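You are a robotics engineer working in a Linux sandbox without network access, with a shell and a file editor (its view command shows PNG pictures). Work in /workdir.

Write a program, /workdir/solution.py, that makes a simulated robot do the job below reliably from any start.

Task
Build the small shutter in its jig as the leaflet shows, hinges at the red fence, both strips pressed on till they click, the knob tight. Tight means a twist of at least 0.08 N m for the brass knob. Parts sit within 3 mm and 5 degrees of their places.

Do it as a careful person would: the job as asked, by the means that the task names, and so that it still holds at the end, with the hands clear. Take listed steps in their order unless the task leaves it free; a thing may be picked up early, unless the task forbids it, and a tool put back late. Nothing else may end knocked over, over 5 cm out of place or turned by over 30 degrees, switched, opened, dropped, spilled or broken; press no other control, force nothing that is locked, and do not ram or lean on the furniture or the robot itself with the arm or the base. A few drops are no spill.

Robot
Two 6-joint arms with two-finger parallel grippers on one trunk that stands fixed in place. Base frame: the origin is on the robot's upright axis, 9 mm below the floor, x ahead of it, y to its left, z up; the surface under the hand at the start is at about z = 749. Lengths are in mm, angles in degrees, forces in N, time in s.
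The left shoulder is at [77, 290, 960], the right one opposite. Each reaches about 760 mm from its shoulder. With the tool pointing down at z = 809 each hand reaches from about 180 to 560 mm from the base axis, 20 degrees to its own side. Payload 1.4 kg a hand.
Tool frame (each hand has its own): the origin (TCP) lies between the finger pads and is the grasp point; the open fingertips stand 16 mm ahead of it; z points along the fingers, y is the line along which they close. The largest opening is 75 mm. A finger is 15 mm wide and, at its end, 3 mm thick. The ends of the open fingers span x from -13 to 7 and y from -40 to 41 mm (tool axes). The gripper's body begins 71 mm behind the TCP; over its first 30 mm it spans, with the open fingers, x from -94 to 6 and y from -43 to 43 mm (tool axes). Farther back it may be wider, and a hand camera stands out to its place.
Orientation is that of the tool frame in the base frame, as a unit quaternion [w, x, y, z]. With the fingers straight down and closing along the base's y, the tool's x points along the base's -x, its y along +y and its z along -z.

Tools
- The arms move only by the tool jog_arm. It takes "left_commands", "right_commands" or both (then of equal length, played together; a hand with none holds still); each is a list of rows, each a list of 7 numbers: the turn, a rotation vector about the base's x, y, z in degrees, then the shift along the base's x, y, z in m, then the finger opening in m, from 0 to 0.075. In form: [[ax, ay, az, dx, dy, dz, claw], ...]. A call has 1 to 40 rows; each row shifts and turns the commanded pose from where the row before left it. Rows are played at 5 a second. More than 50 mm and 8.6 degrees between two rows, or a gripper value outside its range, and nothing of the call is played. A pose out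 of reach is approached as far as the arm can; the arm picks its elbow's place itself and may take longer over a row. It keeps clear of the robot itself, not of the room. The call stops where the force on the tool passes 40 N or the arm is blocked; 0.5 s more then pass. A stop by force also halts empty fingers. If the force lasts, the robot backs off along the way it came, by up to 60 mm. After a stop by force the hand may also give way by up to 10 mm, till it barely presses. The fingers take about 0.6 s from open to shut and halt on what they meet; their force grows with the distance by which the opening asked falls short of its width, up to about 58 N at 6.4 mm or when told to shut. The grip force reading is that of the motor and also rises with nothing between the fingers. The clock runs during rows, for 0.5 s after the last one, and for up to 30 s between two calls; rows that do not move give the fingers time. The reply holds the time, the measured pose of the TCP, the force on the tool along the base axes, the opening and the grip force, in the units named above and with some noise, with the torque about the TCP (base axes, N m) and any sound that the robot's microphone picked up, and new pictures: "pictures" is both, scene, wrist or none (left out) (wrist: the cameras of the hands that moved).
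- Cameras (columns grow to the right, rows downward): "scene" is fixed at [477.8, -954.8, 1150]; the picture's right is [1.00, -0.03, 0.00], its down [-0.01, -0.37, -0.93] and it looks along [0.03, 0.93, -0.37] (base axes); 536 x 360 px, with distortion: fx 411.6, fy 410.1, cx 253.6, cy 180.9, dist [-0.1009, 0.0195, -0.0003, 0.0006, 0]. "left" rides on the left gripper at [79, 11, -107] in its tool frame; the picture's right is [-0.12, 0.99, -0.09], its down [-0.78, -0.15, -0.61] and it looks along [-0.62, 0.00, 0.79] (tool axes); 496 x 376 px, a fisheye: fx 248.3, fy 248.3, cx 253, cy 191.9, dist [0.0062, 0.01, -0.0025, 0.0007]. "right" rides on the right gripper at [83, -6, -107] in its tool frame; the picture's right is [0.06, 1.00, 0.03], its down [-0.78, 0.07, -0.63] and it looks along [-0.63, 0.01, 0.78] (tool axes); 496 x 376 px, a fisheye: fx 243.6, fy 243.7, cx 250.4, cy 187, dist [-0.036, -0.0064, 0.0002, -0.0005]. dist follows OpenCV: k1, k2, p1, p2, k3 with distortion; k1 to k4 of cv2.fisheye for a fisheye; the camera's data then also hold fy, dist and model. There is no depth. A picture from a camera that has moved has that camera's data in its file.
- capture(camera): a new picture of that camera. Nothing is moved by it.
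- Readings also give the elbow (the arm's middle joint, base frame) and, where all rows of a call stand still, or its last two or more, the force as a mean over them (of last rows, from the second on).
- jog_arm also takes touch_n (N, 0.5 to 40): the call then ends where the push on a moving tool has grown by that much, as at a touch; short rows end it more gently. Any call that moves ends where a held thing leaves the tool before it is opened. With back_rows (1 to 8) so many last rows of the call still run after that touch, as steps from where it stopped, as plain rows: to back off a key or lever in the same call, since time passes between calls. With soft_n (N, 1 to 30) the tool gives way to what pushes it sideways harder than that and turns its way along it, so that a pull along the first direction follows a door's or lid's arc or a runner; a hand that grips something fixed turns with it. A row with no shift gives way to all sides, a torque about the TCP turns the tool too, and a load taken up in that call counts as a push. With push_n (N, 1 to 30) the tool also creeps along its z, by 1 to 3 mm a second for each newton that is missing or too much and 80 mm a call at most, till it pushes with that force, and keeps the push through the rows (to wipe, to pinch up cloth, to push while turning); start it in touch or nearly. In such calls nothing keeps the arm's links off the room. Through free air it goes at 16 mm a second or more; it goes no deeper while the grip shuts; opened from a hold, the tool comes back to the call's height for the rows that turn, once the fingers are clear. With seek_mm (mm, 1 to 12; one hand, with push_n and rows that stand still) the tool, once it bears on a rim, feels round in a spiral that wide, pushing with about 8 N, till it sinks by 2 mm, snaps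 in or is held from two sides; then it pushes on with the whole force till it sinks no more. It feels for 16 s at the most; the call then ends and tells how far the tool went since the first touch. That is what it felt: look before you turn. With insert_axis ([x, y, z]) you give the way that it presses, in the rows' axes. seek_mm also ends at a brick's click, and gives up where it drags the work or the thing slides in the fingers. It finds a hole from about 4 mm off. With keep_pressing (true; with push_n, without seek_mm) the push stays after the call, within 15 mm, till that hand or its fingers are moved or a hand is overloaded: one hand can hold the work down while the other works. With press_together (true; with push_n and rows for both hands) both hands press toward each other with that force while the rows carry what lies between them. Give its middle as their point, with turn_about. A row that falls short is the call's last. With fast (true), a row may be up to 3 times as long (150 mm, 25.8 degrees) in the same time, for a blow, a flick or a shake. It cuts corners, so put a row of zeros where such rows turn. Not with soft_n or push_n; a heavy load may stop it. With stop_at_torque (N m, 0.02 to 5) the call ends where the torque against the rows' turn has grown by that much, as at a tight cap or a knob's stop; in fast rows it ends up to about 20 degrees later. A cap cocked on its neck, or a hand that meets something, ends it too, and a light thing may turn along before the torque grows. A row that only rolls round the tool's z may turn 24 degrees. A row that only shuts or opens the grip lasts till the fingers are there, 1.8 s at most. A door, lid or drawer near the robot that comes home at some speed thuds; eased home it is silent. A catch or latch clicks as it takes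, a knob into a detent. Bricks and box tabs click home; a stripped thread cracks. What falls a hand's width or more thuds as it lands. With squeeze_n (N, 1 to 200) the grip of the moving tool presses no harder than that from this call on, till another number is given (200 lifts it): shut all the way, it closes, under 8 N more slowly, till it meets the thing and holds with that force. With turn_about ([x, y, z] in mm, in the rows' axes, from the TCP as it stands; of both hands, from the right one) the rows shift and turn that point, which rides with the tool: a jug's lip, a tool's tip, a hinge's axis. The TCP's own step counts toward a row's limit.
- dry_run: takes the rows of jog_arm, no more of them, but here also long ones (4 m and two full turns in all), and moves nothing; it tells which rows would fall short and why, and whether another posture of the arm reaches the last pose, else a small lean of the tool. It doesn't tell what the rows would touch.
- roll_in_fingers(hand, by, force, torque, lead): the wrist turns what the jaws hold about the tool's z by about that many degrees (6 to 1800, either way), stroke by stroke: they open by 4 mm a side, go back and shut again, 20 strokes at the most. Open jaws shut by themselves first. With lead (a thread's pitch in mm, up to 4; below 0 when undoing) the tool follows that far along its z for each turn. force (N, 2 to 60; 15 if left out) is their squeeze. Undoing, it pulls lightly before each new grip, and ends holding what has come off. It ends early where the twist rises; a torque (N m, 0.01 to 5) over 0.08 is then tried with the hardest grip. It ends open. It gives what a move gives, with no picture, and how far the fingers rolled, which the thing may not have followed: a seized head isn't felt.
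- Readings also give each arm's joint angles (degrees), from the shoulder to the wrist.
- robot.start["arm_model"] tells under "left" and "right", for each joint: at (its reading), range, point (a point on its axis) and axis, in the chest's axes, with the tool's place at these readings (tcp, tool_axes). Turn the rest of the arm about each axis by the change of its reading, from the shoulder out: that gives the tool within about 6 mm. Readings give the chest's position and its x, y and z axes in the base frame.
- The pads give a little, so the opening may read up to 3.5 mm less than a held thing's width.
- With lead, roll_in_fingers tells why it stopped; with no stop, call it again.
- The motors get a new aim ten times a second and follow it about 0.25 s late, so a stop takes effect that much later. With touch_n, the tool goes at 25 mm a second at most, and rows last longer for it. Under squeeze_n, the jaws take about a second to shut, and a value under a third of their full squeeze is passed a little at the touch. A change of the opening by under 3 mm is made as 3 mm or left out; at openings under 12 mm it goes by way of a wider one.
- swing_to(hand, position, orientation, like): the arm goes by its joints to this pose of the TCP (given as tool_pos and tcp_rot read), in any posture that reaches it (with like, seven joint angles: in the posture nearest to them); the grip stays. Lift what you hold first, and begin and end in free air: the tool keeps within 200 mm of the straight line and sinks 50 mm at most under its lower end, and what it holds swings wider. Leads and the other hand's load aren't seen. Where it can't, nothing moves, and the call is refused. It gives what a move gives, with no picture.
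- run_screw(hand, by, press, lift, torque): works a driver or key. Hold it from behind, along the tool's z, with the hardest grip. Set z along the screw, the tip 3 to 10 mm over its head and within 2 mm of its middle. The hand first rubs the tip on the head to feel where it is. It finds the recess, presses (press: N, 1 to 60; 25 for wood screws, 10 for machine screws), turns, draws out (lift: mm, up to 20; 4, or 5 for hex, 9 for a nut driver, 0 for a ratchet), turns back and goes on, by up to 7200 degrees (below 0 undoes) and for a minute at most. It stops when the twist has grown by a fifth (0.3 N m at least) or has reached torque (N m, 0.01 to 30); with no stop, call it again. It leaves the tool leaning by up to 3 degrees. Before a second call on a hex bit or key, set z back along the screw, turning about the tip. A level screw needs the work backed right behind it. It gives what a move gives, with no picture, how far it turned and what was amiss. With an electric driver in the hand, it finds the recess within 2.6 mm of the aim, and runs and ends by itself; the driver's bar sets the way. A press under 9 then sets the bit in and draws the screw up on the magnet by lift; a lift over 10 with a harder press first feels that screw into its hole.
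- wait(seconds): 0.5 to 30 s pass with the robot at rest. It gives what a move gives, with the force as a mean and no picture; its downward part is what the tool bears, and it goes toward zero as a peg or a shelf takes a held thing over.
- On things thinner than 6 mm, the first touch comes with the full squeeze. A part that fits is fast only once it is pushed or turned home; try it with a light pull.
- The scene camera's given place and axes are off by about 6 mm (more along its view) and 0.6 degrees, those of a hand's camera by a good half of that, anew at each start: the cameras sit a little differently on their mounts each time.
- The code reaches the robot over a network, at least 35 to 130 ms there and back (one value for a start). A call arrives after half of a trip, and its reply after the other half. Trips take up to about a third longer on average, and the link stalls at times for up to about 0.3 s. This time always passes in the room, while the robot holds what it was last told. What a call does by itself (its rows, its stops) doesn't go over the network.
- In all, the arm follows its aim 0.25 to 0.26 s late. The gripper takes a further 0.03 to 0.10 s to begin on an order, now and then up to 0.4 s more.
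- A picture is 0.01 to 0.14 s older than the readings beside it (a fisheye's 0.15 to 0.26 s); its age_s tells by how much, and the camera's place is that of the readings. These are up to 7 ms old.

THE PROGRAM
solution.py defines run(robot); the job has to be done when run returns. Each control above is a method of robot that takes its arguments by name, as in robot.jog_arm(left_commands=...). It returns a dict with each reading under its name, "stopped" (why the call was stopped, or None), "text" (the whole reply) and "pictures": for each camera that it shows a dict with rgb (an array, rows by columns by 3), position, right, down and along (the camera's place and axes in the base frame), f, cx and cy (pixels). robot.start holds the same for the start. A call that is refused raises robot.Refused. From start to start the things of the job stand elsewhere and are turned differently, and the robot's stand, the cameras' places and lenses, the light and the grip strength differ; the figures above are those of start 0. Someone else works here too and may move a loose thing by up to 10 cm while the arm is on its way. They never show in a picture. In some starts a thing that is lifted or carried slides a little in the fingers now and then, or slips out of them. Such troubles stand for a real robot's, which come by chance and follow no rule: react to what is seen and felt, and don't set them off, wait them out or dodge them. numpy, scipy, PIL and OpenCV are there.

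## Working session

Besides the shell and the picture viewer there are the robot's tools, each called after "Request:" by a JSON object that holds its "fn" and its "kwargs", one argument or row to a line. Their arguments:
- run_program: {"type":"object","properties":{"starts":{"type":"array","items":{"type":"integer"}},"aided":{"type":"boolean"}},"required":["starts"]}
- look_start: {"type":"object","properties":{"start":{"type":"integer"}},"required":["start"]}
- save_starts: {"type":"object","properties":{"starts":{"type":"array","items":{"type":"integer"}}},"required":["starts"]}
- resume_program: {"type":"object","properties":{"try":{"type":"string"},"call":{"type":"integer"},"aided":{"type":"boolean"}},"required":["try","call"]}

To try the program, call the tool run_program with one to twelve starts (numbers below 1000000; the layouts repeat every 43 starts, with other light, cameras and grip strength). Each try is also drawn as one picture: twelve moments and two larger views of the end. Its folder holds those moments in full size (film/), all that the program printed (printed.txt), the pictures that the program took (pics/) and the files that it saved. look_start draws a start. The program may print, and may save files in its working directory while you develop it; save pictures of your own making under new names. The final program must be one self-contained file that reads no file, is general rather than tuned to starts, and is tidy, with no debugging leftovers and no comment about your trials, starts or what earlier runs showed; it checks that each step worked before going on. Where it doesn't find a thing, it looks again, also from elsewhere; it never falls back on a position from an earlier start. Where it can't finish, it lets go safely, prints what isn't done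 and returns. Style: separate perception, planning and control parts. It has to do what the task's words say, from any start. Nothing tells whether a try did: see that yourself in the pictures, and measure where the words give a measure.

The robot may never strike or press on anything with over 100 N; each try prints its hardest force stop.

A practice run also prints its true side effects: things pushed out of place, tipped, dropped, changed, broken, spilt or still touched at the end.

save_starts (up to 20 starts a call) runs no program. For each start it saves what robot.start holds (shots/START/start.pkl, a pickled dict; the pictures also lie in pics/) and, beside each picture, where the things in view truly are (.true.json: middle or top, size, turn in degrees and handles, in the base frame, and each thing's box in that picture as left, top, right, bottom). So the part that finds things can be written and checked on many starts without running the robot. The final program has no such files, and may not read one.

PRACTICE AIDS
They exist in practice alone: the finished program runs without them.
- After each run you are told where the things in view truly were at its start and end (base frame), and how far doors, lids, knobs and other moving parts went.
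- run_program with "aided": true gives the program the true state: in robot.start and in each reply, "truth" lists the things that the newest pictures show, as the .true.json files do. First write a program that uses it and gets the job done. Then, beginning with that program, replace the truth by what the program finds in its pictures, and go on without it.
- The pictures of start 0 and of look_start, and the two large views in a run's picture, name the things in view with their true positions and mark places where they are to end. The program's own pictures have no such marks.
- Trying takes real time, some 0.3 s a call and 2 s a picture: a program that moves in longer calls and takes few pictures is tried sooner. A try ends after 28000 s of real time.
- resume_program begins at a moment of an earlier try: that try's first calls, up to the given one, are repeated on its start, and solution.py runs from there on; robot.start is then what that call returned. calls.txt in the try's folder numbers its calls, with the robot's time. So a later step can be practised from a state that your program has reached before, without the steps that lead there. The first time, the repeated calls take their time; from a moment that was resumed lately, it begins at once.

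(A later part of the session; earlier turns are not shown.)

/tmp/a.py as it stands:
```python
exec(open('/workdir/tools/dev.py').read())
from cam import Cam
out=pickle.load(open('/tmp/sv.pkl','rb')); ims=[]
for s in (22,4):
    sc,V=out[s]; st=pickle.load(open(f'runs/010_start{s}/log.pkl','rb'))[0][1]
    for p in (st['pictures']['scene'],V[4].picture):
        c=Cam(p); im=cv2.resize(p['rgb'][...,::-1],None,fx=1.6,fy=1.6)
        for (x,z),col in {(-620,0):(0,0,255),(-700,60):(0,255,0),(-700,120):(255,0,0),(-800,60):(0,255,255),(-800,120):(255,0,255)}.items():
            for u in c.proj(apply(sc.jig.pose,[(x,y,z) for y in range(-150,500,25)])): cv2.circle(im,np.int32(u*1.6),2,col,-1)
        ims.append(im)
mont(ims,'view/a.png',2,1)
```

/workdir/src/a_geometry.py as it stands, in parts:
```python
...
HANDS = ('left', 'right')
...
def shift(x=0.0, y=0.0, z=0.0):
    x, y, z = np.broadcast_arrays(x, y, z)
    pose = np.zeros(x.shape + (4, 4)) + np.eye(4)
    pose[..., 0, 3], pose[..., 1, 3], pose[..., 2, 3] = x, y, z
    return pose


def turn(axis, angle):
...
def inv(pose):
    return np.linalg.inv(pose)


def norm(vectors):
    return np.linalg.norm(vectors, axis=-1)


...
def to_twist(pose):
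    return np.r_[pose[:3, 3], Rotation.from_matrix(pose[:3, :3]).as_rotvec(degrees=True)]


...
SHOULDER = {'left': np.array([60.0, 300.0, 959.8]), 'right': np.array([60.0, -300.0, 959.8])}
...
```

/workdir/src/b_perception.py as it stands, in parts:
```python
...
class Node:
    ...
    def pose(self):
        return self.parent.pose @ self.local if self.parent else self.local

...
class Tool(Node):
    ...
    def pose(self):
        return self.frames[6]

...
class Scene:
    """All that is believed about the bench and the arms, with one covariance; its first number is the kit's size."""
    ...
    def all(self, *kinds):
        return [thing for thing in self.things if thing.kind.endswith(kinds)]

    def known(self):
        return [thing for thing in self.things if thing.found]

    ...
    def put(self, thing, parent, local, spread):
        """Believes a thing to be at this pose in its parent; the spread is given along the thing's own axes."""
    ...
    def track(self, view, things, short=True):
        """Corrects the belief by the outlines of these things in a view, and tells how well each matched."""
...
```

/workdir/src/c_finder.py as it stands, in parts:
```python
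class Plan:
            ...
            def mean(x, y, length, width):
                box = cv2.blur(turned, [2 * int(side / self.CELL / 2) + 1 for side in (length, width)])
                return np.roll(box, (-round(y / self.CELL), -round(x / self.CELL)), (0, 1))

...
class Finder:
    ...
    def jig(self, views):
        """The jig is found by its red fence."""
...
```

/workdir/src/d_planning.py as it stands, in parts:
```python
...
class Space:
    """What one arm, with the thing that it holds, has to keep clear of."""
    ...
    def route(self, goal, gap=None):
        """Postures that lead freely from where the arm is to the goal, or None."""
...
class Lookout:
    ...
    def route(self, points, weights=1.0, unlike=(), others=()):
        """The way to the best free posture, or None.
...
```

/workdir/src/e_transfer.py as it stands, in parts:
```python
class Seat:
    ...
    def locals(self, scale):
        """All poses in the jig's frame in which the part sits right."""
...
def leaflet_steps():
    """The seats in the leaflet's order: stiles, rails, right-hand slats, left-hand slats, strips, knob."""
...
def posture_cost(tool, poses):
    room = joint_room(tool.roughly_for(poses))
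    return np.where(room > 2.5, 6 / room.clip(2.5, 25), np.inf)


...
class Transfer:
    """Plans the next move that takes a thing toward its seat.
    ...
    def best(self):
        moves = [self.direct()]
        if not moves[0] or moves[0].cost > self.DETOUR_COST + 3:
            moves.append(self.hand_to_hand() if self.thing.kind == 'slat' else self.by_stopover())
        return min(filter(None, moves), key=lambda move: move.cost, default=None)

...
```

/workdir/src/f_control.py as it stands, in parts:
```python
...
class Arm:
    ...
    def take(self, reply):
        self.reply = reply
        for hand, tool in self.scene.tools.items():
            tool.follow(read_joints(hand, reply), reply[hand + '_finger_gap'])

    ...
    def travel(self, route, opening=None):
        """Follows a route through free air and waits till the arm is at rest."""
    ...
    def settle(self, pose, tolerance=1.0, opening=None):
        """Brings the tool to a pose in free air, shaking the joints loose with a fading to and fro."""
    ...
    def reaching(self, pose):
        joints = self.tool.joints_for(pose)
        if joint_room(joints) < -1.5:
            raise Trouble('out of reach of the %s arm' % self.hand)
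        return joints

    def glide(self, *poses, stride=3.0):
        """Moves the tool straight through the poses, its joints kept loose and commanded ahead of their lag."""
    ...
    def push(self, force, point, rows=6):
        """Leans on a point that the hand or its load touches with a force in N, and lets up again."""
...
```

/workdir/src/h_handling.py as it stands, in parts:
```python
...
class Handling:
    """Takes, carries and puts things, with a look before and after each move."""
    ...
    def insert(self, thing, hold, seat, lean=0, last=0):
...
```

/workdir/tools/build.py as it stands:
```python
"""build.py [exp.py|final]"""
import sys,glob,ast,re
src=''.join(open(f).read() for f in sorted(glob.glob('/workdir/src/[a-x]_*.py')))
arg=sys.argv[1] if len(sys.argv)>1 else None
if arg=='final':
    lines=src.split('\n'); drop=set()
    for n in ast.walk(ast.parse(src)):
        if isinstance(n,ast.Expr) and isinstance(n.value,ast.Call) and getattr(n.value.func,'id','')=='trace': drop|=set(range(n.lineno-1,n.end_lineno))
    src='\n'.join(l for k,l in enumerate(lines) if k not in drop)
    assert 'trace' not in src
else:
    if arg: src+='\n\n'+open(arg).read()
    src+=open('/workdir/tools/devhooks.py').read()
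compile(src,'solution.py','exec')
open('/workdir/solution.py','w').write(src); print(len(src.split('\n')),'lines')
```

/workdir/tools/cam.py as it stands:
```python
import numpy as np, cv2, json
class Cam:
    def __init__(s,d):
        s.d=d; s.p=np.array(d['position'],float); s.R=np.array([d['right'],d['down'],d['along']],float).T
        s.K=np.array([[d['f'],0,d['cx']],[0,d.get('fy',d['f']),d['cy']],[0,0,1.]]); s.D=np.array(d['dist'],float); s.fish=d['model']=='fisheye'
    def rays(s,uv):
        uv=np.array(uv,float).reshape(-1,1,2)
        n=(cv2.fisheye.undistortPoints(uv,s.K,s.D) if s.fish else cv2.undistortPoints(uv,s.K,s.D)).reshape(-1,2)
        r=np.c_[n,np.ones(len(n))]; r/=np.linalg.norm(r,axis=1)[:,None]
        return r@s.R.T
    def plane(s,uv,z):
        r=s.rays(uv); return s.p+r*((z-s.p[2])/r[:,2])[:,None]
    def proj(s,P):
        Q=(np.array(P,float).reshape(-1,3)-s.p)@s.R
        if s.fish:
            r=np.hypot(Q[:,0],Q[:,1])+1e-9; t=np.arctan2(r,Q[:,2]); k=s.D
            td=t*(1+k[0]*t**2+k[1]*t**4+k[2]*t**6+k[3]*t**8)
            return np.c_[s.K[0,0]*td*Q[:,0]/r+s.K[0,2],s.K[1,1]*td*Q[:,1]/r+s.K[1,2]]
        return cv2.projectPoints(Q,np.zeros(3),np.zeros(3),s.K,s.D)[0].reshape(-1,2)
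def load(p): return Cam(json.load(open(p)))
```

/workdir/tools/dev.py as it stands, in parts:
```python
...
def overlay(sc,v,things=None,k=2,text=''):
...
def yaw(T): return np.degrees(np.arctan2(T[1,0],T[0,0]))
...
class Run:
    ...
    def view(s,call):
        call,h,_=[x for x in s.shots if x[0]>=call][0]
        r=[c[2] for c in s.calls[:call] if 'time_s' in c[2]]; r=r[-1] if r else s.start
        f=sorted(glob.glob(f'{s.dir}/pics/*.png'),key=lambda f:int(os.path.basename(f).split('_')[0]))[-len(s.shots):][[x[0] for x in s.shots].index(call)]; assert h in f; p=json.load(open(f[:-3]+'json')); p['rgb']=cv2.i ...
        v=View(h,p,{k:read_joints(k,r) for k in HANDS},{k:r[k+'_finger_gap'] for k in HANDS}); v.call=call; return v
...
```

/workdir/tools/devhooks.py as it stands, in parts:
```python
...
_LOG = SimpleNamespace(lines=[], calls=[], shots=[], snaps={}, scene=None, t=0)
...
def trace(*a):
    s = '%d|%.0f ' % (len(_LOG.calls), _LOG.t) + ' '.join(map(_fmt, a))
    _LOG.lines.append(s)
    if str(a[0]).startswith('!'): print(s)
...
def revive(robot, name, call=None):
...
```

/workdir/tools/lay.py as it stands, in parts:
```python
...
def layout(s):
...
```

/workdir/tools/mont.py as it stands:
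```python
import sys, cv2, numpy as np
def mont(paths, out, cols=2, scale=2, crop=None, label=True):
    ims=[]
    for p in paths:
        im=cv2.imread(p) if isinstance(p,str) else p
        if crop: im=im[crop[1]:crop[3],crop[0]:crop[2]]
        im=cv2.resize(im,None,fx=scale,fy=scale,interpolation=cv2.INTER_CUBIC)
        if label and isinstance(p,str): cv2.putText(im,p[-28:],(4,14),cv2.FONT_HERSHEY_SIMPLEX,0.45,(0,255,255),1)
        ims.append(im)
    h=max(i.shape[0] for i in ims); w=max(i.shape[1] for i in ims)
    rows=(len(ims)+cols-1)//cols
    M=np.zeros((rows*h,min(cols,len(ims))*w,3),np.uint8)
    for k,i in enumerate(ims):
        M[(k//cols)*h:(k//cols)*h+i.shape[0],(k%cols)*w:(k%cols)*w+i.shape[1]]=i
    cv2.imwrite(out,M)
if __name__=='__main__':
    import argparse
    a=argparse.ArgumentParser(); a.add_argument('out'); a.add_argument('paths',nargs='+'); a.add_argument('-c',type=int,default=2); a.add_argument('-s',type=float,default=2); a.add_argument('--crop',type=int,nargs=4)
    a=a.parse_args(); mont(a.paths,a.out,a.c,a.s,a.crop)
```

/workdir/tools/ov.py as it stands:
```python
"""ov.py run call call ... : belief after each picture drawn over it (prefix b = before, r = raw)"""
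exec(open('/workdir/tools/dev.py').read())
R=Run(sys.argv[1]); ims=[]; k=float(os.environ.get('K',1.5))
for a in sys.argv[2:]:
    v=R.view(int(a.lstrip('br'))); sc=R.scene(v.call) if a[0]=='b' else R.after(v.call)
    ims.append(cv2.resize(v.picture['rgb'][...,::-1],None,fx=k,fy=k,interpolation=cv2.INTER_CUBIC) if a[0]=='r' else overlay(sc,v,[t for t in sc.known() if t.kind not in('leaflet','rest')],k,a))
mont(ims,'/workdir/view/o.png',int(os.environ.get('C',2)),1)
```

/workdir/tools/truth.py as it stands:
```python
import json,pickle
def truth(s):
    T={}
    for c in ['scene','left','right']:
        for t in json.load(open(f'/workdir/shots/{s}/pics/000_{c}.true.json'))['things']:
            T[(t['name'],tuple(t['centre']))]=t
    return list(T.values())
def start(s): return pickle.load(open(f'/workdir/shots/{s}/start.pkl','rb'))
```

```bash
cd /workdir && tail -3 runs/018_start16/calls.txt | cut -c1-200; cat exp/a.py; cat > exp/e.py <<'E'
def run(robot):
    scene, arms, survey = revive(robot, '018_start16'); H = Handling(scene, arms, survey); s = scene.scale
    for seat in leaflet_steps()[12:15]:
        t = scene.all(seat.kind)[0]
        m = Transfer(scene, t, seat).best()
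        H.take(t, m.take)
        H.insert(t, m.put, seat, 0, 4 if seat.kind == 'knob' else 0)
        arm = arms[m.put.hand]
        if seat.kind == 'knob': break
        for x in (-115, 115):
            def at(z):
                o = [scene.jig.pose @ seat.locals(s)[0] @ shift(x*s, 0, 3.5 + z) @ turn('z', a) @ turn('y', 180 - b) @ shift(z=-16) for a in range(0, 360, 15) for b in (0, 10, 20, 30)]
                return o
            k = int(np.argmin([posture_cost(arm.tool, p) + posture_cost(arm.tool, q) + 3 * (1 + p[2, 2]) for p, q in zip(at(-10), at(40))]))
            arm.travel(Space(scene, arm.hand).route(arm.reaching(at(40)[k])), 0)
            arm.settle(at(8)[k], 2); arm.glide(at(0)[k])
            for f in (6, 12, 18, 24, 30):
                arm.push(np.array([0, 0, -f]), at(0)[k][:3, 3])
                trace('!press', x, f, _LOG.lines[-1][-110:], [k for k in arm.reply if 'sound' in k or 'hear' in k])
            arm.glide(at(40)[k], stride=8)
            v = robot.capture(camera=arm.hand); trace('!truth', [(t['name'][:3], t['centre'], t.get('tilt')) for t in v['truth'] if 'hole' in t['name']])
E
python3 tools/build.py exp/e.py
```

```text
373 863.4 s capture
374 863.6 s capture
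375 868.3 s jog_arm
def run(robot):
    scene = Scene(robot.start)
    arms = {hand: Arm(robot, scene, hand) for hand in HANDS}
    survey = Survey(scene, arms, robot.start)
    survey.find_kit(); H = Handling(scene, arms, survey)
    seats = leaflet_steps()
    for seat in seats[:4] + seats[10:]:
        for t in scene.all(seat.kind):
            m = t.parent is not scene.jig and Transfer(scene, t, seat).direct()
            if m:
                H.take(t, m.take); H.insert(t, m.put, seat); break
1924 lines
```

Request:
{"fn": "resume_program", "kwargs": {
  "try": "018_start16",
  "call": 375,
  "aided": true
}}

```text
start 16: the program ran to its end; ended at 919 s after 25 calls; force stops 0; side effects: shutter hinge strip is still touched; picture: runs/019_start16/film.png
truly, at the start (base frame, mm): hinged stile middle [435.0, -230.0, 755.0], turned -164.0 degrees; studded stile middle [393.0, -153.0, 760.0], turned -160.0 degrees; cross rail middle [395.0, 381.0, 745.0], turned 19.0 degrees; cross rail middle [556.0, 395.0, 745.0], turned -54.0 degrees; louver slat middle [238.0, 495.0, 757.0], turned -81.0 degrees; louver slat middle [243.0, 466.0, 757.0], turned -81.0 degrees; louver slat middle [247.0, 438.0, 757.0], turned -81.0 degrees; louver slat middle [252.0, 409.0, 757.0], turned -81.0 degrees; louver slat middle [256.0, 381.0, 757.0], turned -81.0 degrees; louver slat middle [261.0, 352.0, 757.0], turned -81.0 degrees; louver slat middle [266.0, 323.0, 757.0], turned -81.0 degrees; louver slat middle [270.0, 295.0, 757.0], turned -81.0 degrees; two-hole strip middle [542.0, -365.0, 755.0], turned -160.0 degrees; three-hole strip middle [514.0, -296.0, 755.0], turned -154.0 degrees; brass knob middle [472.0, 175.0, 750.0], turned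 121.0 degrees; slat rack middle [254.0, 395.0, 746.0], turned -81.0 degrees
truly, at the end (base frame, mm): hinged stile middle [444.0, 79.0, 764.0], turned -77.0 degrees; studded stile middle [287.0, 42.0, 769.0], turned -77.0 degrees; cross rail middle [333.0, 190.0, 768.0], turned 103.0 degrees; cross rail middle [395.0, -69.0, 768.0], turned -77.0 degrees; louver slat middle [341.0, 152.0, 762.0], turned -77.0 degrees; louver slat middle [349.0, 126.0, 762.0], turned -77.0 degrees; louver slat middle [355.0, 100.0, 762.0], turned -77.0 degrees; louver slat middle [360.0, 73.0, 762.0], turned -77.0 degrees; louver slat middle [366.0, 47.0, 762.0], turned -77.0 degrees; louver slat middle [374.0, 21.0, 762.0], turned -77.0 degrees; louver slat middle [380.0, -5.0, 762.0], turned -77.0 degrees; louver slat middle [387.0, -32.0, 762.0], turned -77.0 degrees; two-hole strip middle [440.0, 78.0, 794.0], turned -77.0 degrees; three-hole strip middle [514.0, -296.0, 755.0], turned -154.0 degrees; brass knob middle [472.0, 175.0, 750.0], turned 121.0 degrees; shutter leaflet middle [677.0, 51.0, 870.0], turned -73.0 degrees
25|919 !crash Traceback (most recent call last):
  File "solution.py", line 1902, in run
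    _run(_Rec(robot))
    ~~~~^^^^^^^^^^^^^
  File "solution.py", line 1845, in run
    H.insert(t, m.put, seat, 0, 4 if seat.kind == 'knob' else 0)
    ~~~~~~~~^^^^^^^^^^^^^^^^^^^^^^^^^^^^^^^^^^^^^^^^^^^^^^^^^^^^
  File "solution.py", line 1822, in insert
    self.line_up(thing, hold, path[0], eyes)
    ~~~~~~~~~~~~^^^^^^^^^^^^^^^^^^^^^^^^^^^^
  File "solution.py", line 1777, in line_up
    arm.settle(scene.jig.pose @ local @ inv(thing.local), 1.3)
    ~~~~~~~~~~^^^^^^^^^^^^^^^^^^^^^^^^^^^^^^^^^^^^^^^^^^^^^^^^
  File "solution.py", line 1539, in settle
    goal = self.reaching(pose)
  File "solution.py", line 1552, in reaching
    raise Trouble('out of reach of the %s arm' % self.hand)
<run_path>.Trouble: out of reach of the right arm

calls 25 pics 8 cpu 2
```

```bash
cd /workdir && head -50 runs/019_start16/trace.txt | cut -c1-150; rm -f view/o.png; K=1.4 C=2 python3 tools/ov.py 019_start16 16 17 24 25
```

```text
3|876 fixed 52/58 17/25 0/0 31/36 0/0 0/0 0/0 0/0 0/0 0/0 0/0 0/0 0/0
3|876 sight two-hole strip 1 [78.   77.95 18.   17.99] [ 0.77  0.2   0.03 -0.01 -0.01  0.01]
3|876 sight two-hole strip 7 [78.   77.92 18.   17.99] [ 2.94  0.21  0.   -0.01 -0.    0.12]
4|879 settle right 3.06 [-0.05 -0.42  0.75 -0.25  0.51  0.54]
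5|882 settle right 1.34 [ 0.02  0.08  0.2  -0.21  0.12  0.24]
6|882 fixed 23/30 0/2 0/0 0/8 0/0 0/0 0/0 0/0 0/0 0/0 0/0 0/0 0/0
6|882 sight two-hole strip 1 [61.   60.95  0.    0.  ] [ 0.01 -0.78  0.    0.   -0.   -0.11]
6|882 sight two-hole strip 7 [61.   60.91  0.    0.  ] [-0.02 -1.02  0.01  0.    0.   -0.14]
7|885 settle right 0.71 [ 0.12 -0.03 -0.08  0.22  0.28  0.2 ]
8|887 down [-2.17 -0.51 -1.94 -0.   -0.43 -0.11]
9|888 gripped 28.40 29.77 [-2.22 -0.62 -1.93  0.01 -0.44 -0.1 ]
13|900 fixed 32/71 103/144 11/31 37/38 0/1 37/65 0/3 8/10 18/19 18/21 17/20 0/1 13/17
13|900 sight two-hole strip 1 [97.   81.45 28.   12.98] [ 3.46 -0.49 -0.01 -0.02  0.15  0.09]
13|900 sight two-hole strip 7 [96.   78.78 29.   21.92] [ 6.1   0.46  0.09  1.82 -1.76 -1.12]
14|900 fixed 26/30 0/0 143/164 3/13 29/32 16/23 32/38 18/36 7/33 16/34 13/24 8/10 9/14
14|900 sight two-hole strip 1 [32.   22.94  0.    0.  ] [-0.66 -0.4   0.23 -0.43  1.    0.49]
14|900 sight two-hole strip 7 [31.   21.34  0.    0.  ] [-0.22 -0.68 -1.02 -2.14  0.9   0.56]
15|903 settle right 2.69 [-0.04  0.26 -1.27  0.95 -0.17 -0.26]
16|906 settle right 2.08 [ 0.14 -0.37  1.13 -0.82 -0.16 -0.06]
17|909 settle right 3.88 [-0.03  0.22  0.53 -0.22  0.03 -0.36]
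18|911 settle right 3.41 [-0.18  0.25  0.33 -0.34 -0.05  0.14]
19|911 fixed 35/71 20/91 11/28 33/34 0/1 31/58 0/3 8/10 18/19 17/19 16/18 0/0 14/16
19|911 sight two-hole strip 1 [81.   56.6  20.   16.69] [ 0.78 -0.15 -0.54 -0.12  0.1   0.01]
19|911 sight two-hole strip 7 [81.   57.4  20.   16.73] [ 1.37 -0.3  -2.49 -0.42  0.29  0.13]
20|911 fixed 30/31 0/1 109/121 0/5 29/32 0/0 34/41 10/39 20/36 15/32 13/25 7/17 2/5
20|911 sight two-hole strip 1 [32.   24.35  0.    0.  ] [-0.02 -0.03 -0.23  0.06  0.09  0.  ]
20|911 sight two-hole strip 7 [32.   22.39  0.    0.  ] [ 0.03 -0.25 -1.13 -0.57 -0.21  0.1 ]
20|911 lined [ 1.43 -0.7  -4.25 -0.41  0.16 -0.24] [0.87 0.33 0.83 1.11 0.49 0.16]
21|914 settle right 1.41 [-0.08  0.04 -0.48  0.64 -0.17 -0.06]
22|917 settle right 3.46 [ 0.04 -0.23 -0.46  0.25  0.13  0.05]
23|919 settle right 1.14 [ 0.03  0.23 -0.37 -0.04  0.03  0.05]
24|919 fixed 33/71 34/108 11/26 34/35 0/1 28/54 0/3 8/10 18/19 17/19 17/18 0/0 12/16
24|919 sight two-hole strip 1 [81.   57.85 20.   17.69] [ 0.77 -0.19 -0.46 -0.34 -0.03  0.09]
24|919 sight two-hole strip 7 [81.   57.84 20.   18.12] [ 0.75 -0.62 -0.77 -1.5   0.41  0.32]
25|919 fixed 35/36 0/0 114/132 0/4 29/31 0/2 36/41 20/39 22/36 15/32 13/24 11/17 3/6
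25|919 sight two-hole strip 1 [31. 17.  0.  0.] [ 0.03  0.11 -0.07  0.16  0.03 -0.09]
25|919 sight two-hole strip 7 [30.   20.68  0.    0.  ] [-0.44  1.52  4.82  3.47  2.32 -0.86]
25|919 lined [-0.88  1.82  4.4   3.3   2.38 -0.79] [4.84 0.88 2.45 2.65 0.99 0.39]
25|919 !crash Traceback (most recent call last):
  File "solution.py", line 1902, in run
    _run(_Rec(robot))
    ~~~~^^^^^^^^^^^^^
  File "solution.py", line 1845, in run
    H.insert(t, m.put, seat, 0, 4 if seat.kind == 'knob' else 0)
    ~~~~~~~~^^^^^^^^^^^^^^^^^^^^^^^^^^^^^^^^^^^^^^^^^^^^^^^^^^^^
  File "solution.py", line 1822, in insert
    self.line_up(thing, hold, path[0], eyes)
    ~~~~~~~~~~~~^^^^^^^^^^^^^^^^^^^^^^^^^^^^
  File "solution.py", line 1777, in line_up
    arm.settle(scene.jig.pose @ local @ inv(thing.local), 1.3)
```

View /workdir/view/o.png

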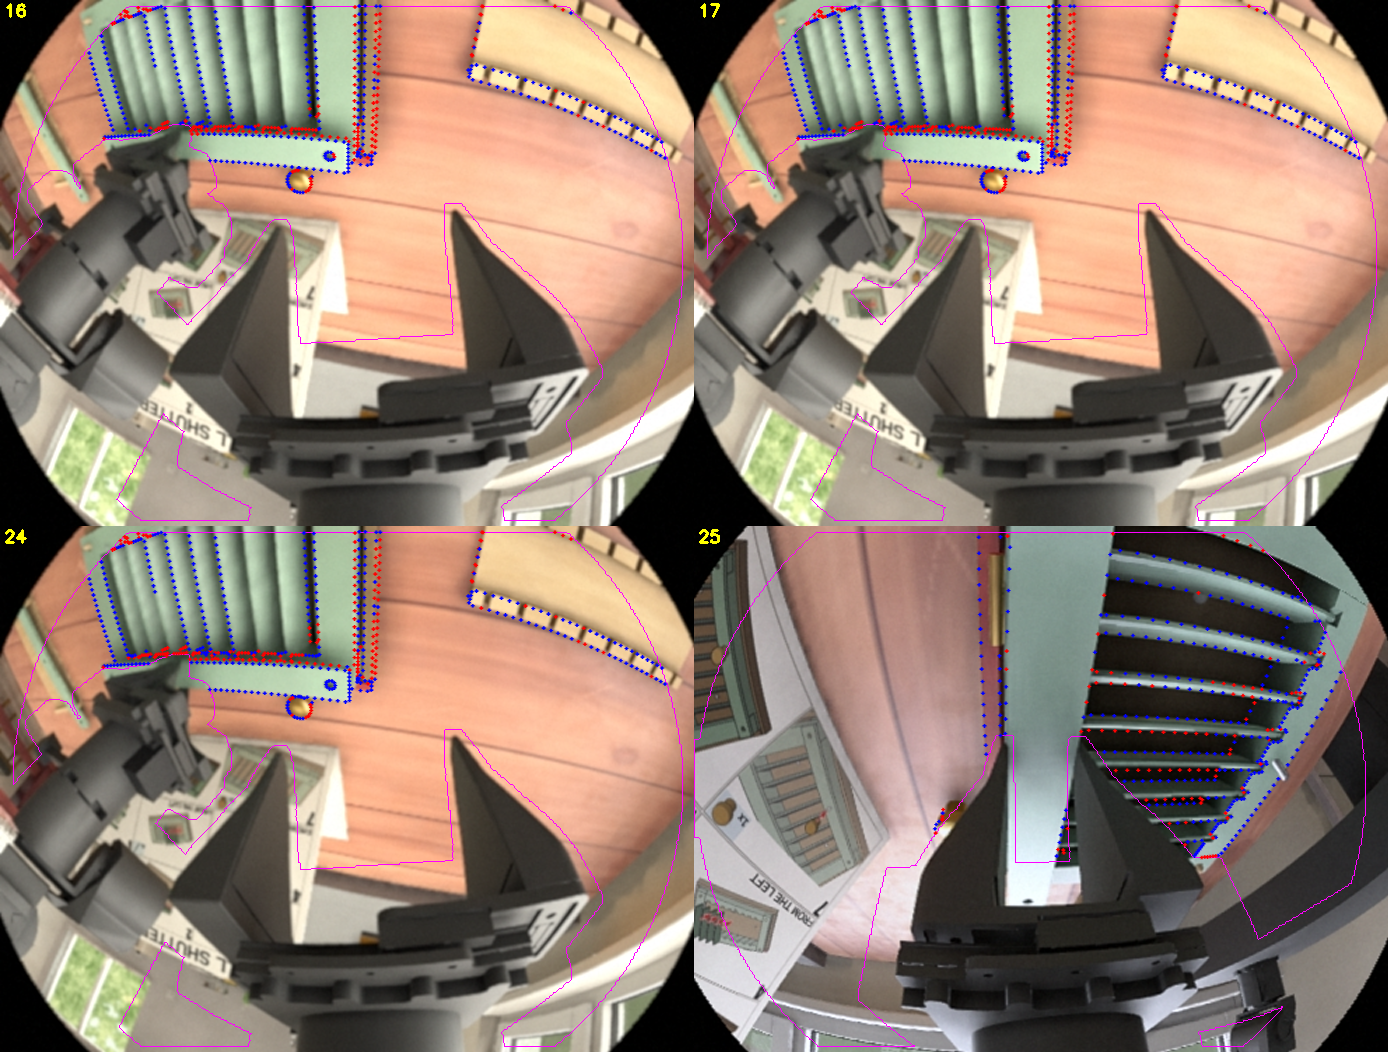

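```bash
cd /workdir
cat > /tmp/t3.py <<'E'
exec(open('/workdir/tools/dev.py').read()); exec(open('/workdir/tools/lay.py').read())
def ra(P):
    d=min((P[:2,3]-SHOULDER[h][:2] for h in HANDS),key=norm); return '%d/%+03d'%(norm(d),(yaw(P)-np.degrees(np.arctan2(d[1],d[0]))+90)%180-90)
for s in range(43):
    sc=layout(s); S=leaflet_steps(); f=lambda *k:' '.join(ra(t.pose) for t in sc.all(*k) if t.found)
    g=lambda i:ra(sc.jig.pose@S[i].locals(sc.scale)[0])
    print(s,'R',f('rail'),'K',f('knob')[:3],'St',f('stile'),'Sp',f('strip'),'rack',f('rack'),'seats',g(0),g(1))
E
python3 /tmp/t3.py
```

```text
0 R 397/-04 542/-47 K 588 St 400/+03 465/+13 Sp 475/+19 450/+18 rack  seats 534/-51 422/-37
1 R 542/-22 575/-56 K 625 St 433/-13 466/-12 Sp 542/-01 537/-09 rack 304/-11 seats 476/-65 331/-53
2 R 359/-80 521/-82 K 663 St 636/+65 655/+13 Sp 681/+37 645/+22 rack 227/-05 seats 509/-50 395/-34
3 R 465/-80 593/+28 K 566 St 448/-10 437/-04 Sp 542/+00 531/+06 rack 335/+03 seats 535/+59 403/+47
4 R 457/-80 689/-56 K 465 St 344/+14 382/+19 Sp 421/+34 443/+41 rack 301/+34 seats 403/+69 261/+57
5 R 409/+51 577/-67 K 492 St 384/-21 461/-18 Sp 369/+13 368/+00 rack 261/-18 seats 477/-53 355/-37
6 R 424/+85 568/+81 K 545 St 360/-15 346/-01 Sp 426/+00 434/+07 rack 281/+04 seats 476/+49 367/+32
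7 R 372/-84 684/+13 K 432 St 333/+06 288/+00 Sp 407/+41 368/+34 rack 266/+10 seats 403/+60 273/+42
8 R 341/-04 613/+15 K 570 St 486/+02 490/+12 Sp 556/+24 583/+33 rack 261/+14 seats 542/-50 427/-36
9 R 494/-67 483/+14 K 523 St 363/+15 301/+11 Sp 391/+32 434/+41 rack 244/+33 seats 423/+61 290/+46
10 R 540/+77 614/+71 K 554 St 329/-12 386/+08 Sp 315/+41 287/+26 rack 396/+06 seats 473/+49 363/+32
11 R 480/+83 650/-26 K 696 St 505/-05 465/+06 Sp 586/+14 609/+15 rack 355/-05 seats 521/-56 396/-43
12 R 459/-77 547/-78 K 655 St 470/+18 492/+01 Sp 633/+35 606/+32 rack 339/-03 seats 562/+70 410/+62
13 R 470/-82 597/+58 K 656 St 555/-12 578/-03 Sp 669/-02 665/-03 rack 338/-16 seats 520/-63 380/-52
14 R 434/-72 573/+41 K 670 St 556/-13 518/+02 Sp 568/+16 544/+05 rack 299/+15 seats 483/-55 363/-41
15 R 587/-77 693/-78 K 549 St 419/+20 434/+09 Sp 542/+67 492/+65 rack 444/+26 seats 531/+64 392/+53
16 R 344/-84 505/+25 K 430 St 381/+05 364/-03 Sp 486/+27 454/+25 rack 216/-17 seats 427/-47 328/-28
17 R 452/+66 727/-53 K 493 St 325/-37 247/-34 Sp 317/-12 319/-01 rack 344/-19 seats 483/+38 368/-57
18 R 439/-79 608/+07 K 413 St 414/+60 247/+18 Sp 336/+18 365/+25 rack 312/-03 seats 422/+55 302/+37
19 R 524/+81 588/+76 K 511 St 331/-05 319/+08 Sp 346/+31 320/+18 rack 378/-23 seats 516/+56 390/+42
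20 R 427/+65 600/-62 K 525 St 353/-04 401/-18 Sp 454/+00 467/+05 rack 298/-18 seats 454/-58 327/-43
21 R 454/+89 618/-55 K 645 St 624/+08 524/+00 Sp 525/+21 547/+20 rack 331/-09 seats 551/-59 422/-47
22 R 430/-63 714/-03 K 634 St 497/+00 460/+01 Sp 490/+18 505/+22 rack 388/+06 seats 545/-60 414/-50
23 R 520/-87 593/-78 K 536 St 490/+28 480/+04 Sp 551/+27 527/+21 rack 397/+36 seats 489/+78 334/+72
24 R 456/-80 581/+69 K 501 St 356/-11 345/+02 Sp 350/+18 374/+33 rack  seats 461/+50 352/+32
25 R 488/-78 652/+68 K 561 St 405/+00 392/-02 Sp 397/+41 437/+40 rack 368/+02 seats 526/+61 389/+50
26 R 452/-78 569/+32 K 538 St 283/-13 249/+02 Sp 303/+10 296/+01 rack 298/-16 seats 455/+46 355/+27
27 R 587/+54 681/+49 K 618 St 419/+00 420/-17 Sp 489/+20 475/+19 rack 423/+11 seats 536/+63 396/+52
28 R 500/-86 726/+35 K 651 St 481/+04 539/-03 Sp 575/+15 569/+06 rack 360/+00 seats 521/-61 388/-50
29 R 590/+80 699/+76 K 616 St 359/-08 379/-02 Sp 424/-03 412/+08 rack 443/+04 seats 550/+52 433/+39
30 R 531/-76 632/+55 K 519 St 375/-04 387/+06 Sp 462/+22 438/+12 rack 375/+20 seats 498/+65 355/+53
31 R 375/+85 526/+47 K 539 St 332/-23 288/+05 Sp 360/+06 354/-04 rack 270/+05 seats 462/+55 343/+40
32 R 443/-80 526/-61 K 650 St 425/+12 402/-07 Sp 568/+36 552/+25 rack 302/-01 seats 534/-53 418/-40
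33 R 499/-72 664/+19 K 521 St 394/+06 374/+36 Sp 472/+34 514/+42 rack 368/+12 seats 453/+69 303/+57
34 R 575/-70 469/+89 K 366 St 241/+23 217/+07 Sp 352/+42 400/+55 rack 317/+25 seats 366/+54 252/+32
35 R 637/-69 646/-70 K 642 St 519/-02 492/+20 Sp 575/+54 526/+41 rack 415/+17 seats 514/+60 383/+49
36 R 538/+58 654/+03 K 591 St 430/+06 433/+05 Sp 477/+13 448/+05 rack 396/-07 seats 582/+60 447/+50
37 R 410/-65 495/+87 K 549 St 464/+45 396/+17 Sp 422/+21 438/+29 rack 242/+05 seats 471/-52 358/-36
38 R 525/-13 611/+25 K 547 St 428/-14 452/+06 Sp 536/+19 558/+20 rack 296/-28 seats 503/-52 389/-37
39 R 399/+80 678/+48 K 607 St 537/+11 449/+16 Sp 474/+18 507/+16 rack 232/+21 seats 534/+68 385/+58
40 R 561/+81 632/-83 K 672 St 579/-02 538/-02 Sp 489/+18 501/+25 rack  seats 583/+65 440/+56
41 R 621/-19 581/-84 K 579 St 361/-01 386/+16 Sp 432/+38 465/+44 rack 381/+05 seats 533/+61 399/+49
42 R 344/+84 452/+61 K 587 St 404/-23 406/-02 Sp 421/+23 399/+16 rack 214/-17 seats 449/-53 333/-36
```

```bash
cd /workdir && cat > /tmp/t4.py <<'E'
exec(open('/workdir/tools/dev.py').read()); exec(open('/workdir/tools/lay.py').read())
A=[]
for s in range(43):
    sc=Scene(_start(s))
    for h in HANDS: A.append(np.r_[sc.cameras[h].local[:3,3],sc.cameras[h].local[:3,2]])
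A=np.array(A); print(A.min(0),A.max(0),A.mean(0))
m=_start(0)['arm_model']['right']; print([(j['range']) for j in m['joints']] if 'joints' in m else m)
E
python3 /tmp/t4.py; python3 - <<'E'
import cv2,glob
f=sorted(glob.glob('/workdir/runs/018_start16/film/*'));print(f)
a=[cv2.resize(cv2.imread(f[k])[60:230,130:380],None,fx=2.6,fy=2.6,interpolation=cv2.INTER_CUBIC) for k in (2,11)]
cv2.imwrite('/workdir/view/o.png',(cv2.hconcat(a)/255.)**.6*255)
E
```

```text
[  75.65  -14.99 -111.92   -0.68   -0.13    0.73] [  88.22   13.86 -103.85   -0.53    0.13    0.84] [  82.61   -1.23 -107.81   -0.61   -0.      0.79]
{'at': [-26.81, 5.41, 0.0, 102.14, 72.22, 90.71, -26.74], 'range': [[-148.0, 173.0], [-88.0, 118.0], [0.0, 0.0], [2.0, 175.0], [-88.0, 88.0], [2.0, 178.0], [-118.0, 118.0]], 'point': [[60.0, -300.0, -40.9], [77.9, -309.0, 0.0], [77.9, -309.0, 0.0], [100.1, -320.2, 262.8], [324.7, -433.7, 246.1], [360.2, -451.7, 172.3], [324.9, -434.3, 136.8]], 'axis': [[0.0, 0.0, 1.0], [0.451, 0.8925, 0.0], [0.0, 0.0, 0.0], [0.451, 0.8925, 0.0], [0.451, 0.8925, 0.0], [-0.8925, 0.451, -0.004], [-0.002, -0.0129, -0.9999]], 'slides': [False, False, False, False, False, False, False], 'tcp': [280.6, -436.0, 5.9], 'tool_axes': [[-1.0, 0.0013, 0.002], [0.0012, 0.9999, -0.0129], [-0.002, -0.0129, -0.9999]]}
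['/workdir/runs/018_start16/film/00_242s.png', '/workdir/runs/018_start16/film/01_272s.png', '/workdir/runs/018_start16/film/02_307s.png', '/workdir/runs/018_start16/film/03_362s.png', '/workdir/runs/018_start16/film/04_404s.png', '/workdir/runs/018_start16/film/05_450s.png', '/workdir/runs/018_start16/film/06_503s.png', '/workdir/runs/018_start16/film/07_562s.png', '/workdir/runs/018_start16/film/08_628s.png', '/workdir/runs/018_start16/film/09_735s.png', '/workdir/runs/018_start16/film/10_822s.png', '/workdir/runs/018_start16/film/11_868s.png'][ WARN:0@0.040] global loadsave.cpp:1063 imwrite_ Unsupported depth image for selected encoder is fallbacked to CV_8U.
```

View /workdir/view/o.png

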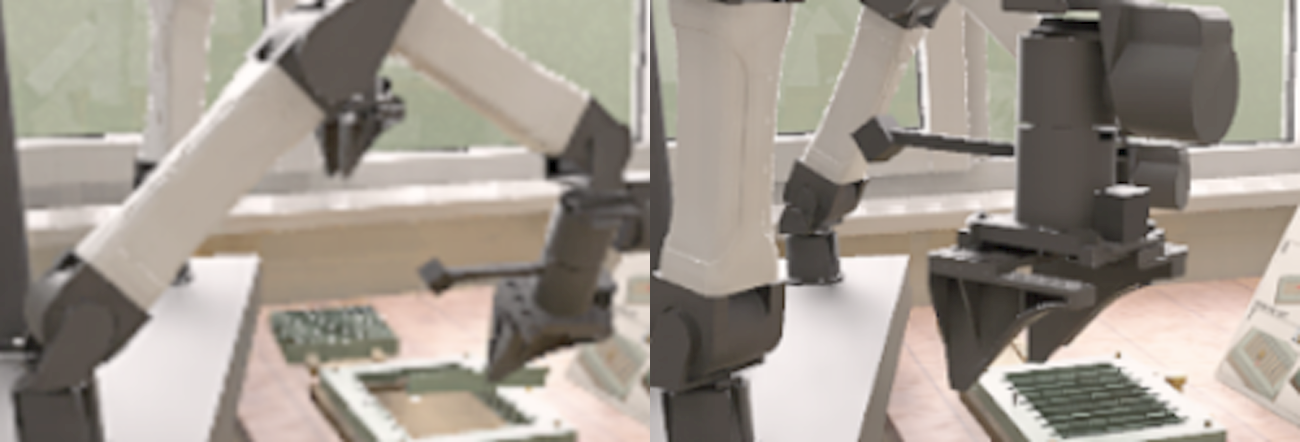

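```bash
cd /workdir && cat > /tmp/t5.py <<'E'
exec(open('/workdir/tools/dev.py').read())
R=Run('018_start16'); S=leaflet_steps()
ims=[]
for pair in [(31,32),(71,72),(105,106),(141,142),(180,181),(202,203),(225,226),(251,252)]:
    sc=R.scene(pair[0]); V=[R.view(c) for c in pair]
    sl=sorted([t for t in sc.all('slat') if t.parent is sc.jig],key=lambda t:-t.local[0,3])
    for t,s in zip(sl,S[4:]): sc.put(t,sc.jig,s.locals(sc.scale)[0]@turn('x',5),[.5,1,1,.5,.2,.2])
    M=[sc.track(v,[t for t in sc.known() if t.parent is sc.jig and t.kind!='leaflet']+[sc.jig]) for v in V]
    print([' '.join('%d/%d'%(m[t].seen,m[t].total) for t in sl) for m in M]); print(np.array([to_twist(inv(s.locals(sc.scale)[0])@t.local)[1:4] for t,s in zip(sl,S[4:])]).mean(0))
    if pair[0] in (141,251): ims+=[overlay(sc,v,sl,1.5) for v in V]
mont(ims,'/workdir/view/o.png',2,1)
print(S[4].nominal@turn('x',5))
E
rm view/o.png; python3 /tmp/t5.py
```

```text
['18/21', '18/21']
[-0.65  0.35  4.98]
['1/2 17/19', '20/34 31/37']
[0.14 0.05 4.91]
['0/1 0/2 20/22', '36/43 23/34 37/46']
[ 0.07 -0.16  4.81]
['5/12 0/2 6/23 21/22', '40/47 39/44 20/38 25/37']
[ 0.15 -0.21  4.82]
['0/0 0/1 0/1 8/10 19/20', '38/45 39/46 41/47 28/34 34/47']
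[ 0.04 -0.21  4.78]
['17/20 3/7 0/1 0/1 0/0 0/1', '18/22 40/42 29/43 28/42 14/36 33/47']
[-0.05 -0.29  4.9 ]
['1/3 12/14 12/19 5/11 0/3 1/5 0/4', '7/20 19/20 21/24 40/43 26/41 18/34 27/40']
[ 0.34 -0.08  4.85]
['17/20 18/21 0/14 0/2 0/1 0/1 0/1 0/1', '18/20 18/20 18/20 18/20 26/39 21/40 18/31 18/39']
[ 0.1  -0.26  4.94]
[[ 0.   -0.84  0.54 98.69]
 [ 1.    0.   -0.    0.  ]
 [-0.    0.54  0.84 26.2 ]
 [ 0.    0.    0.    1.  ]]
```

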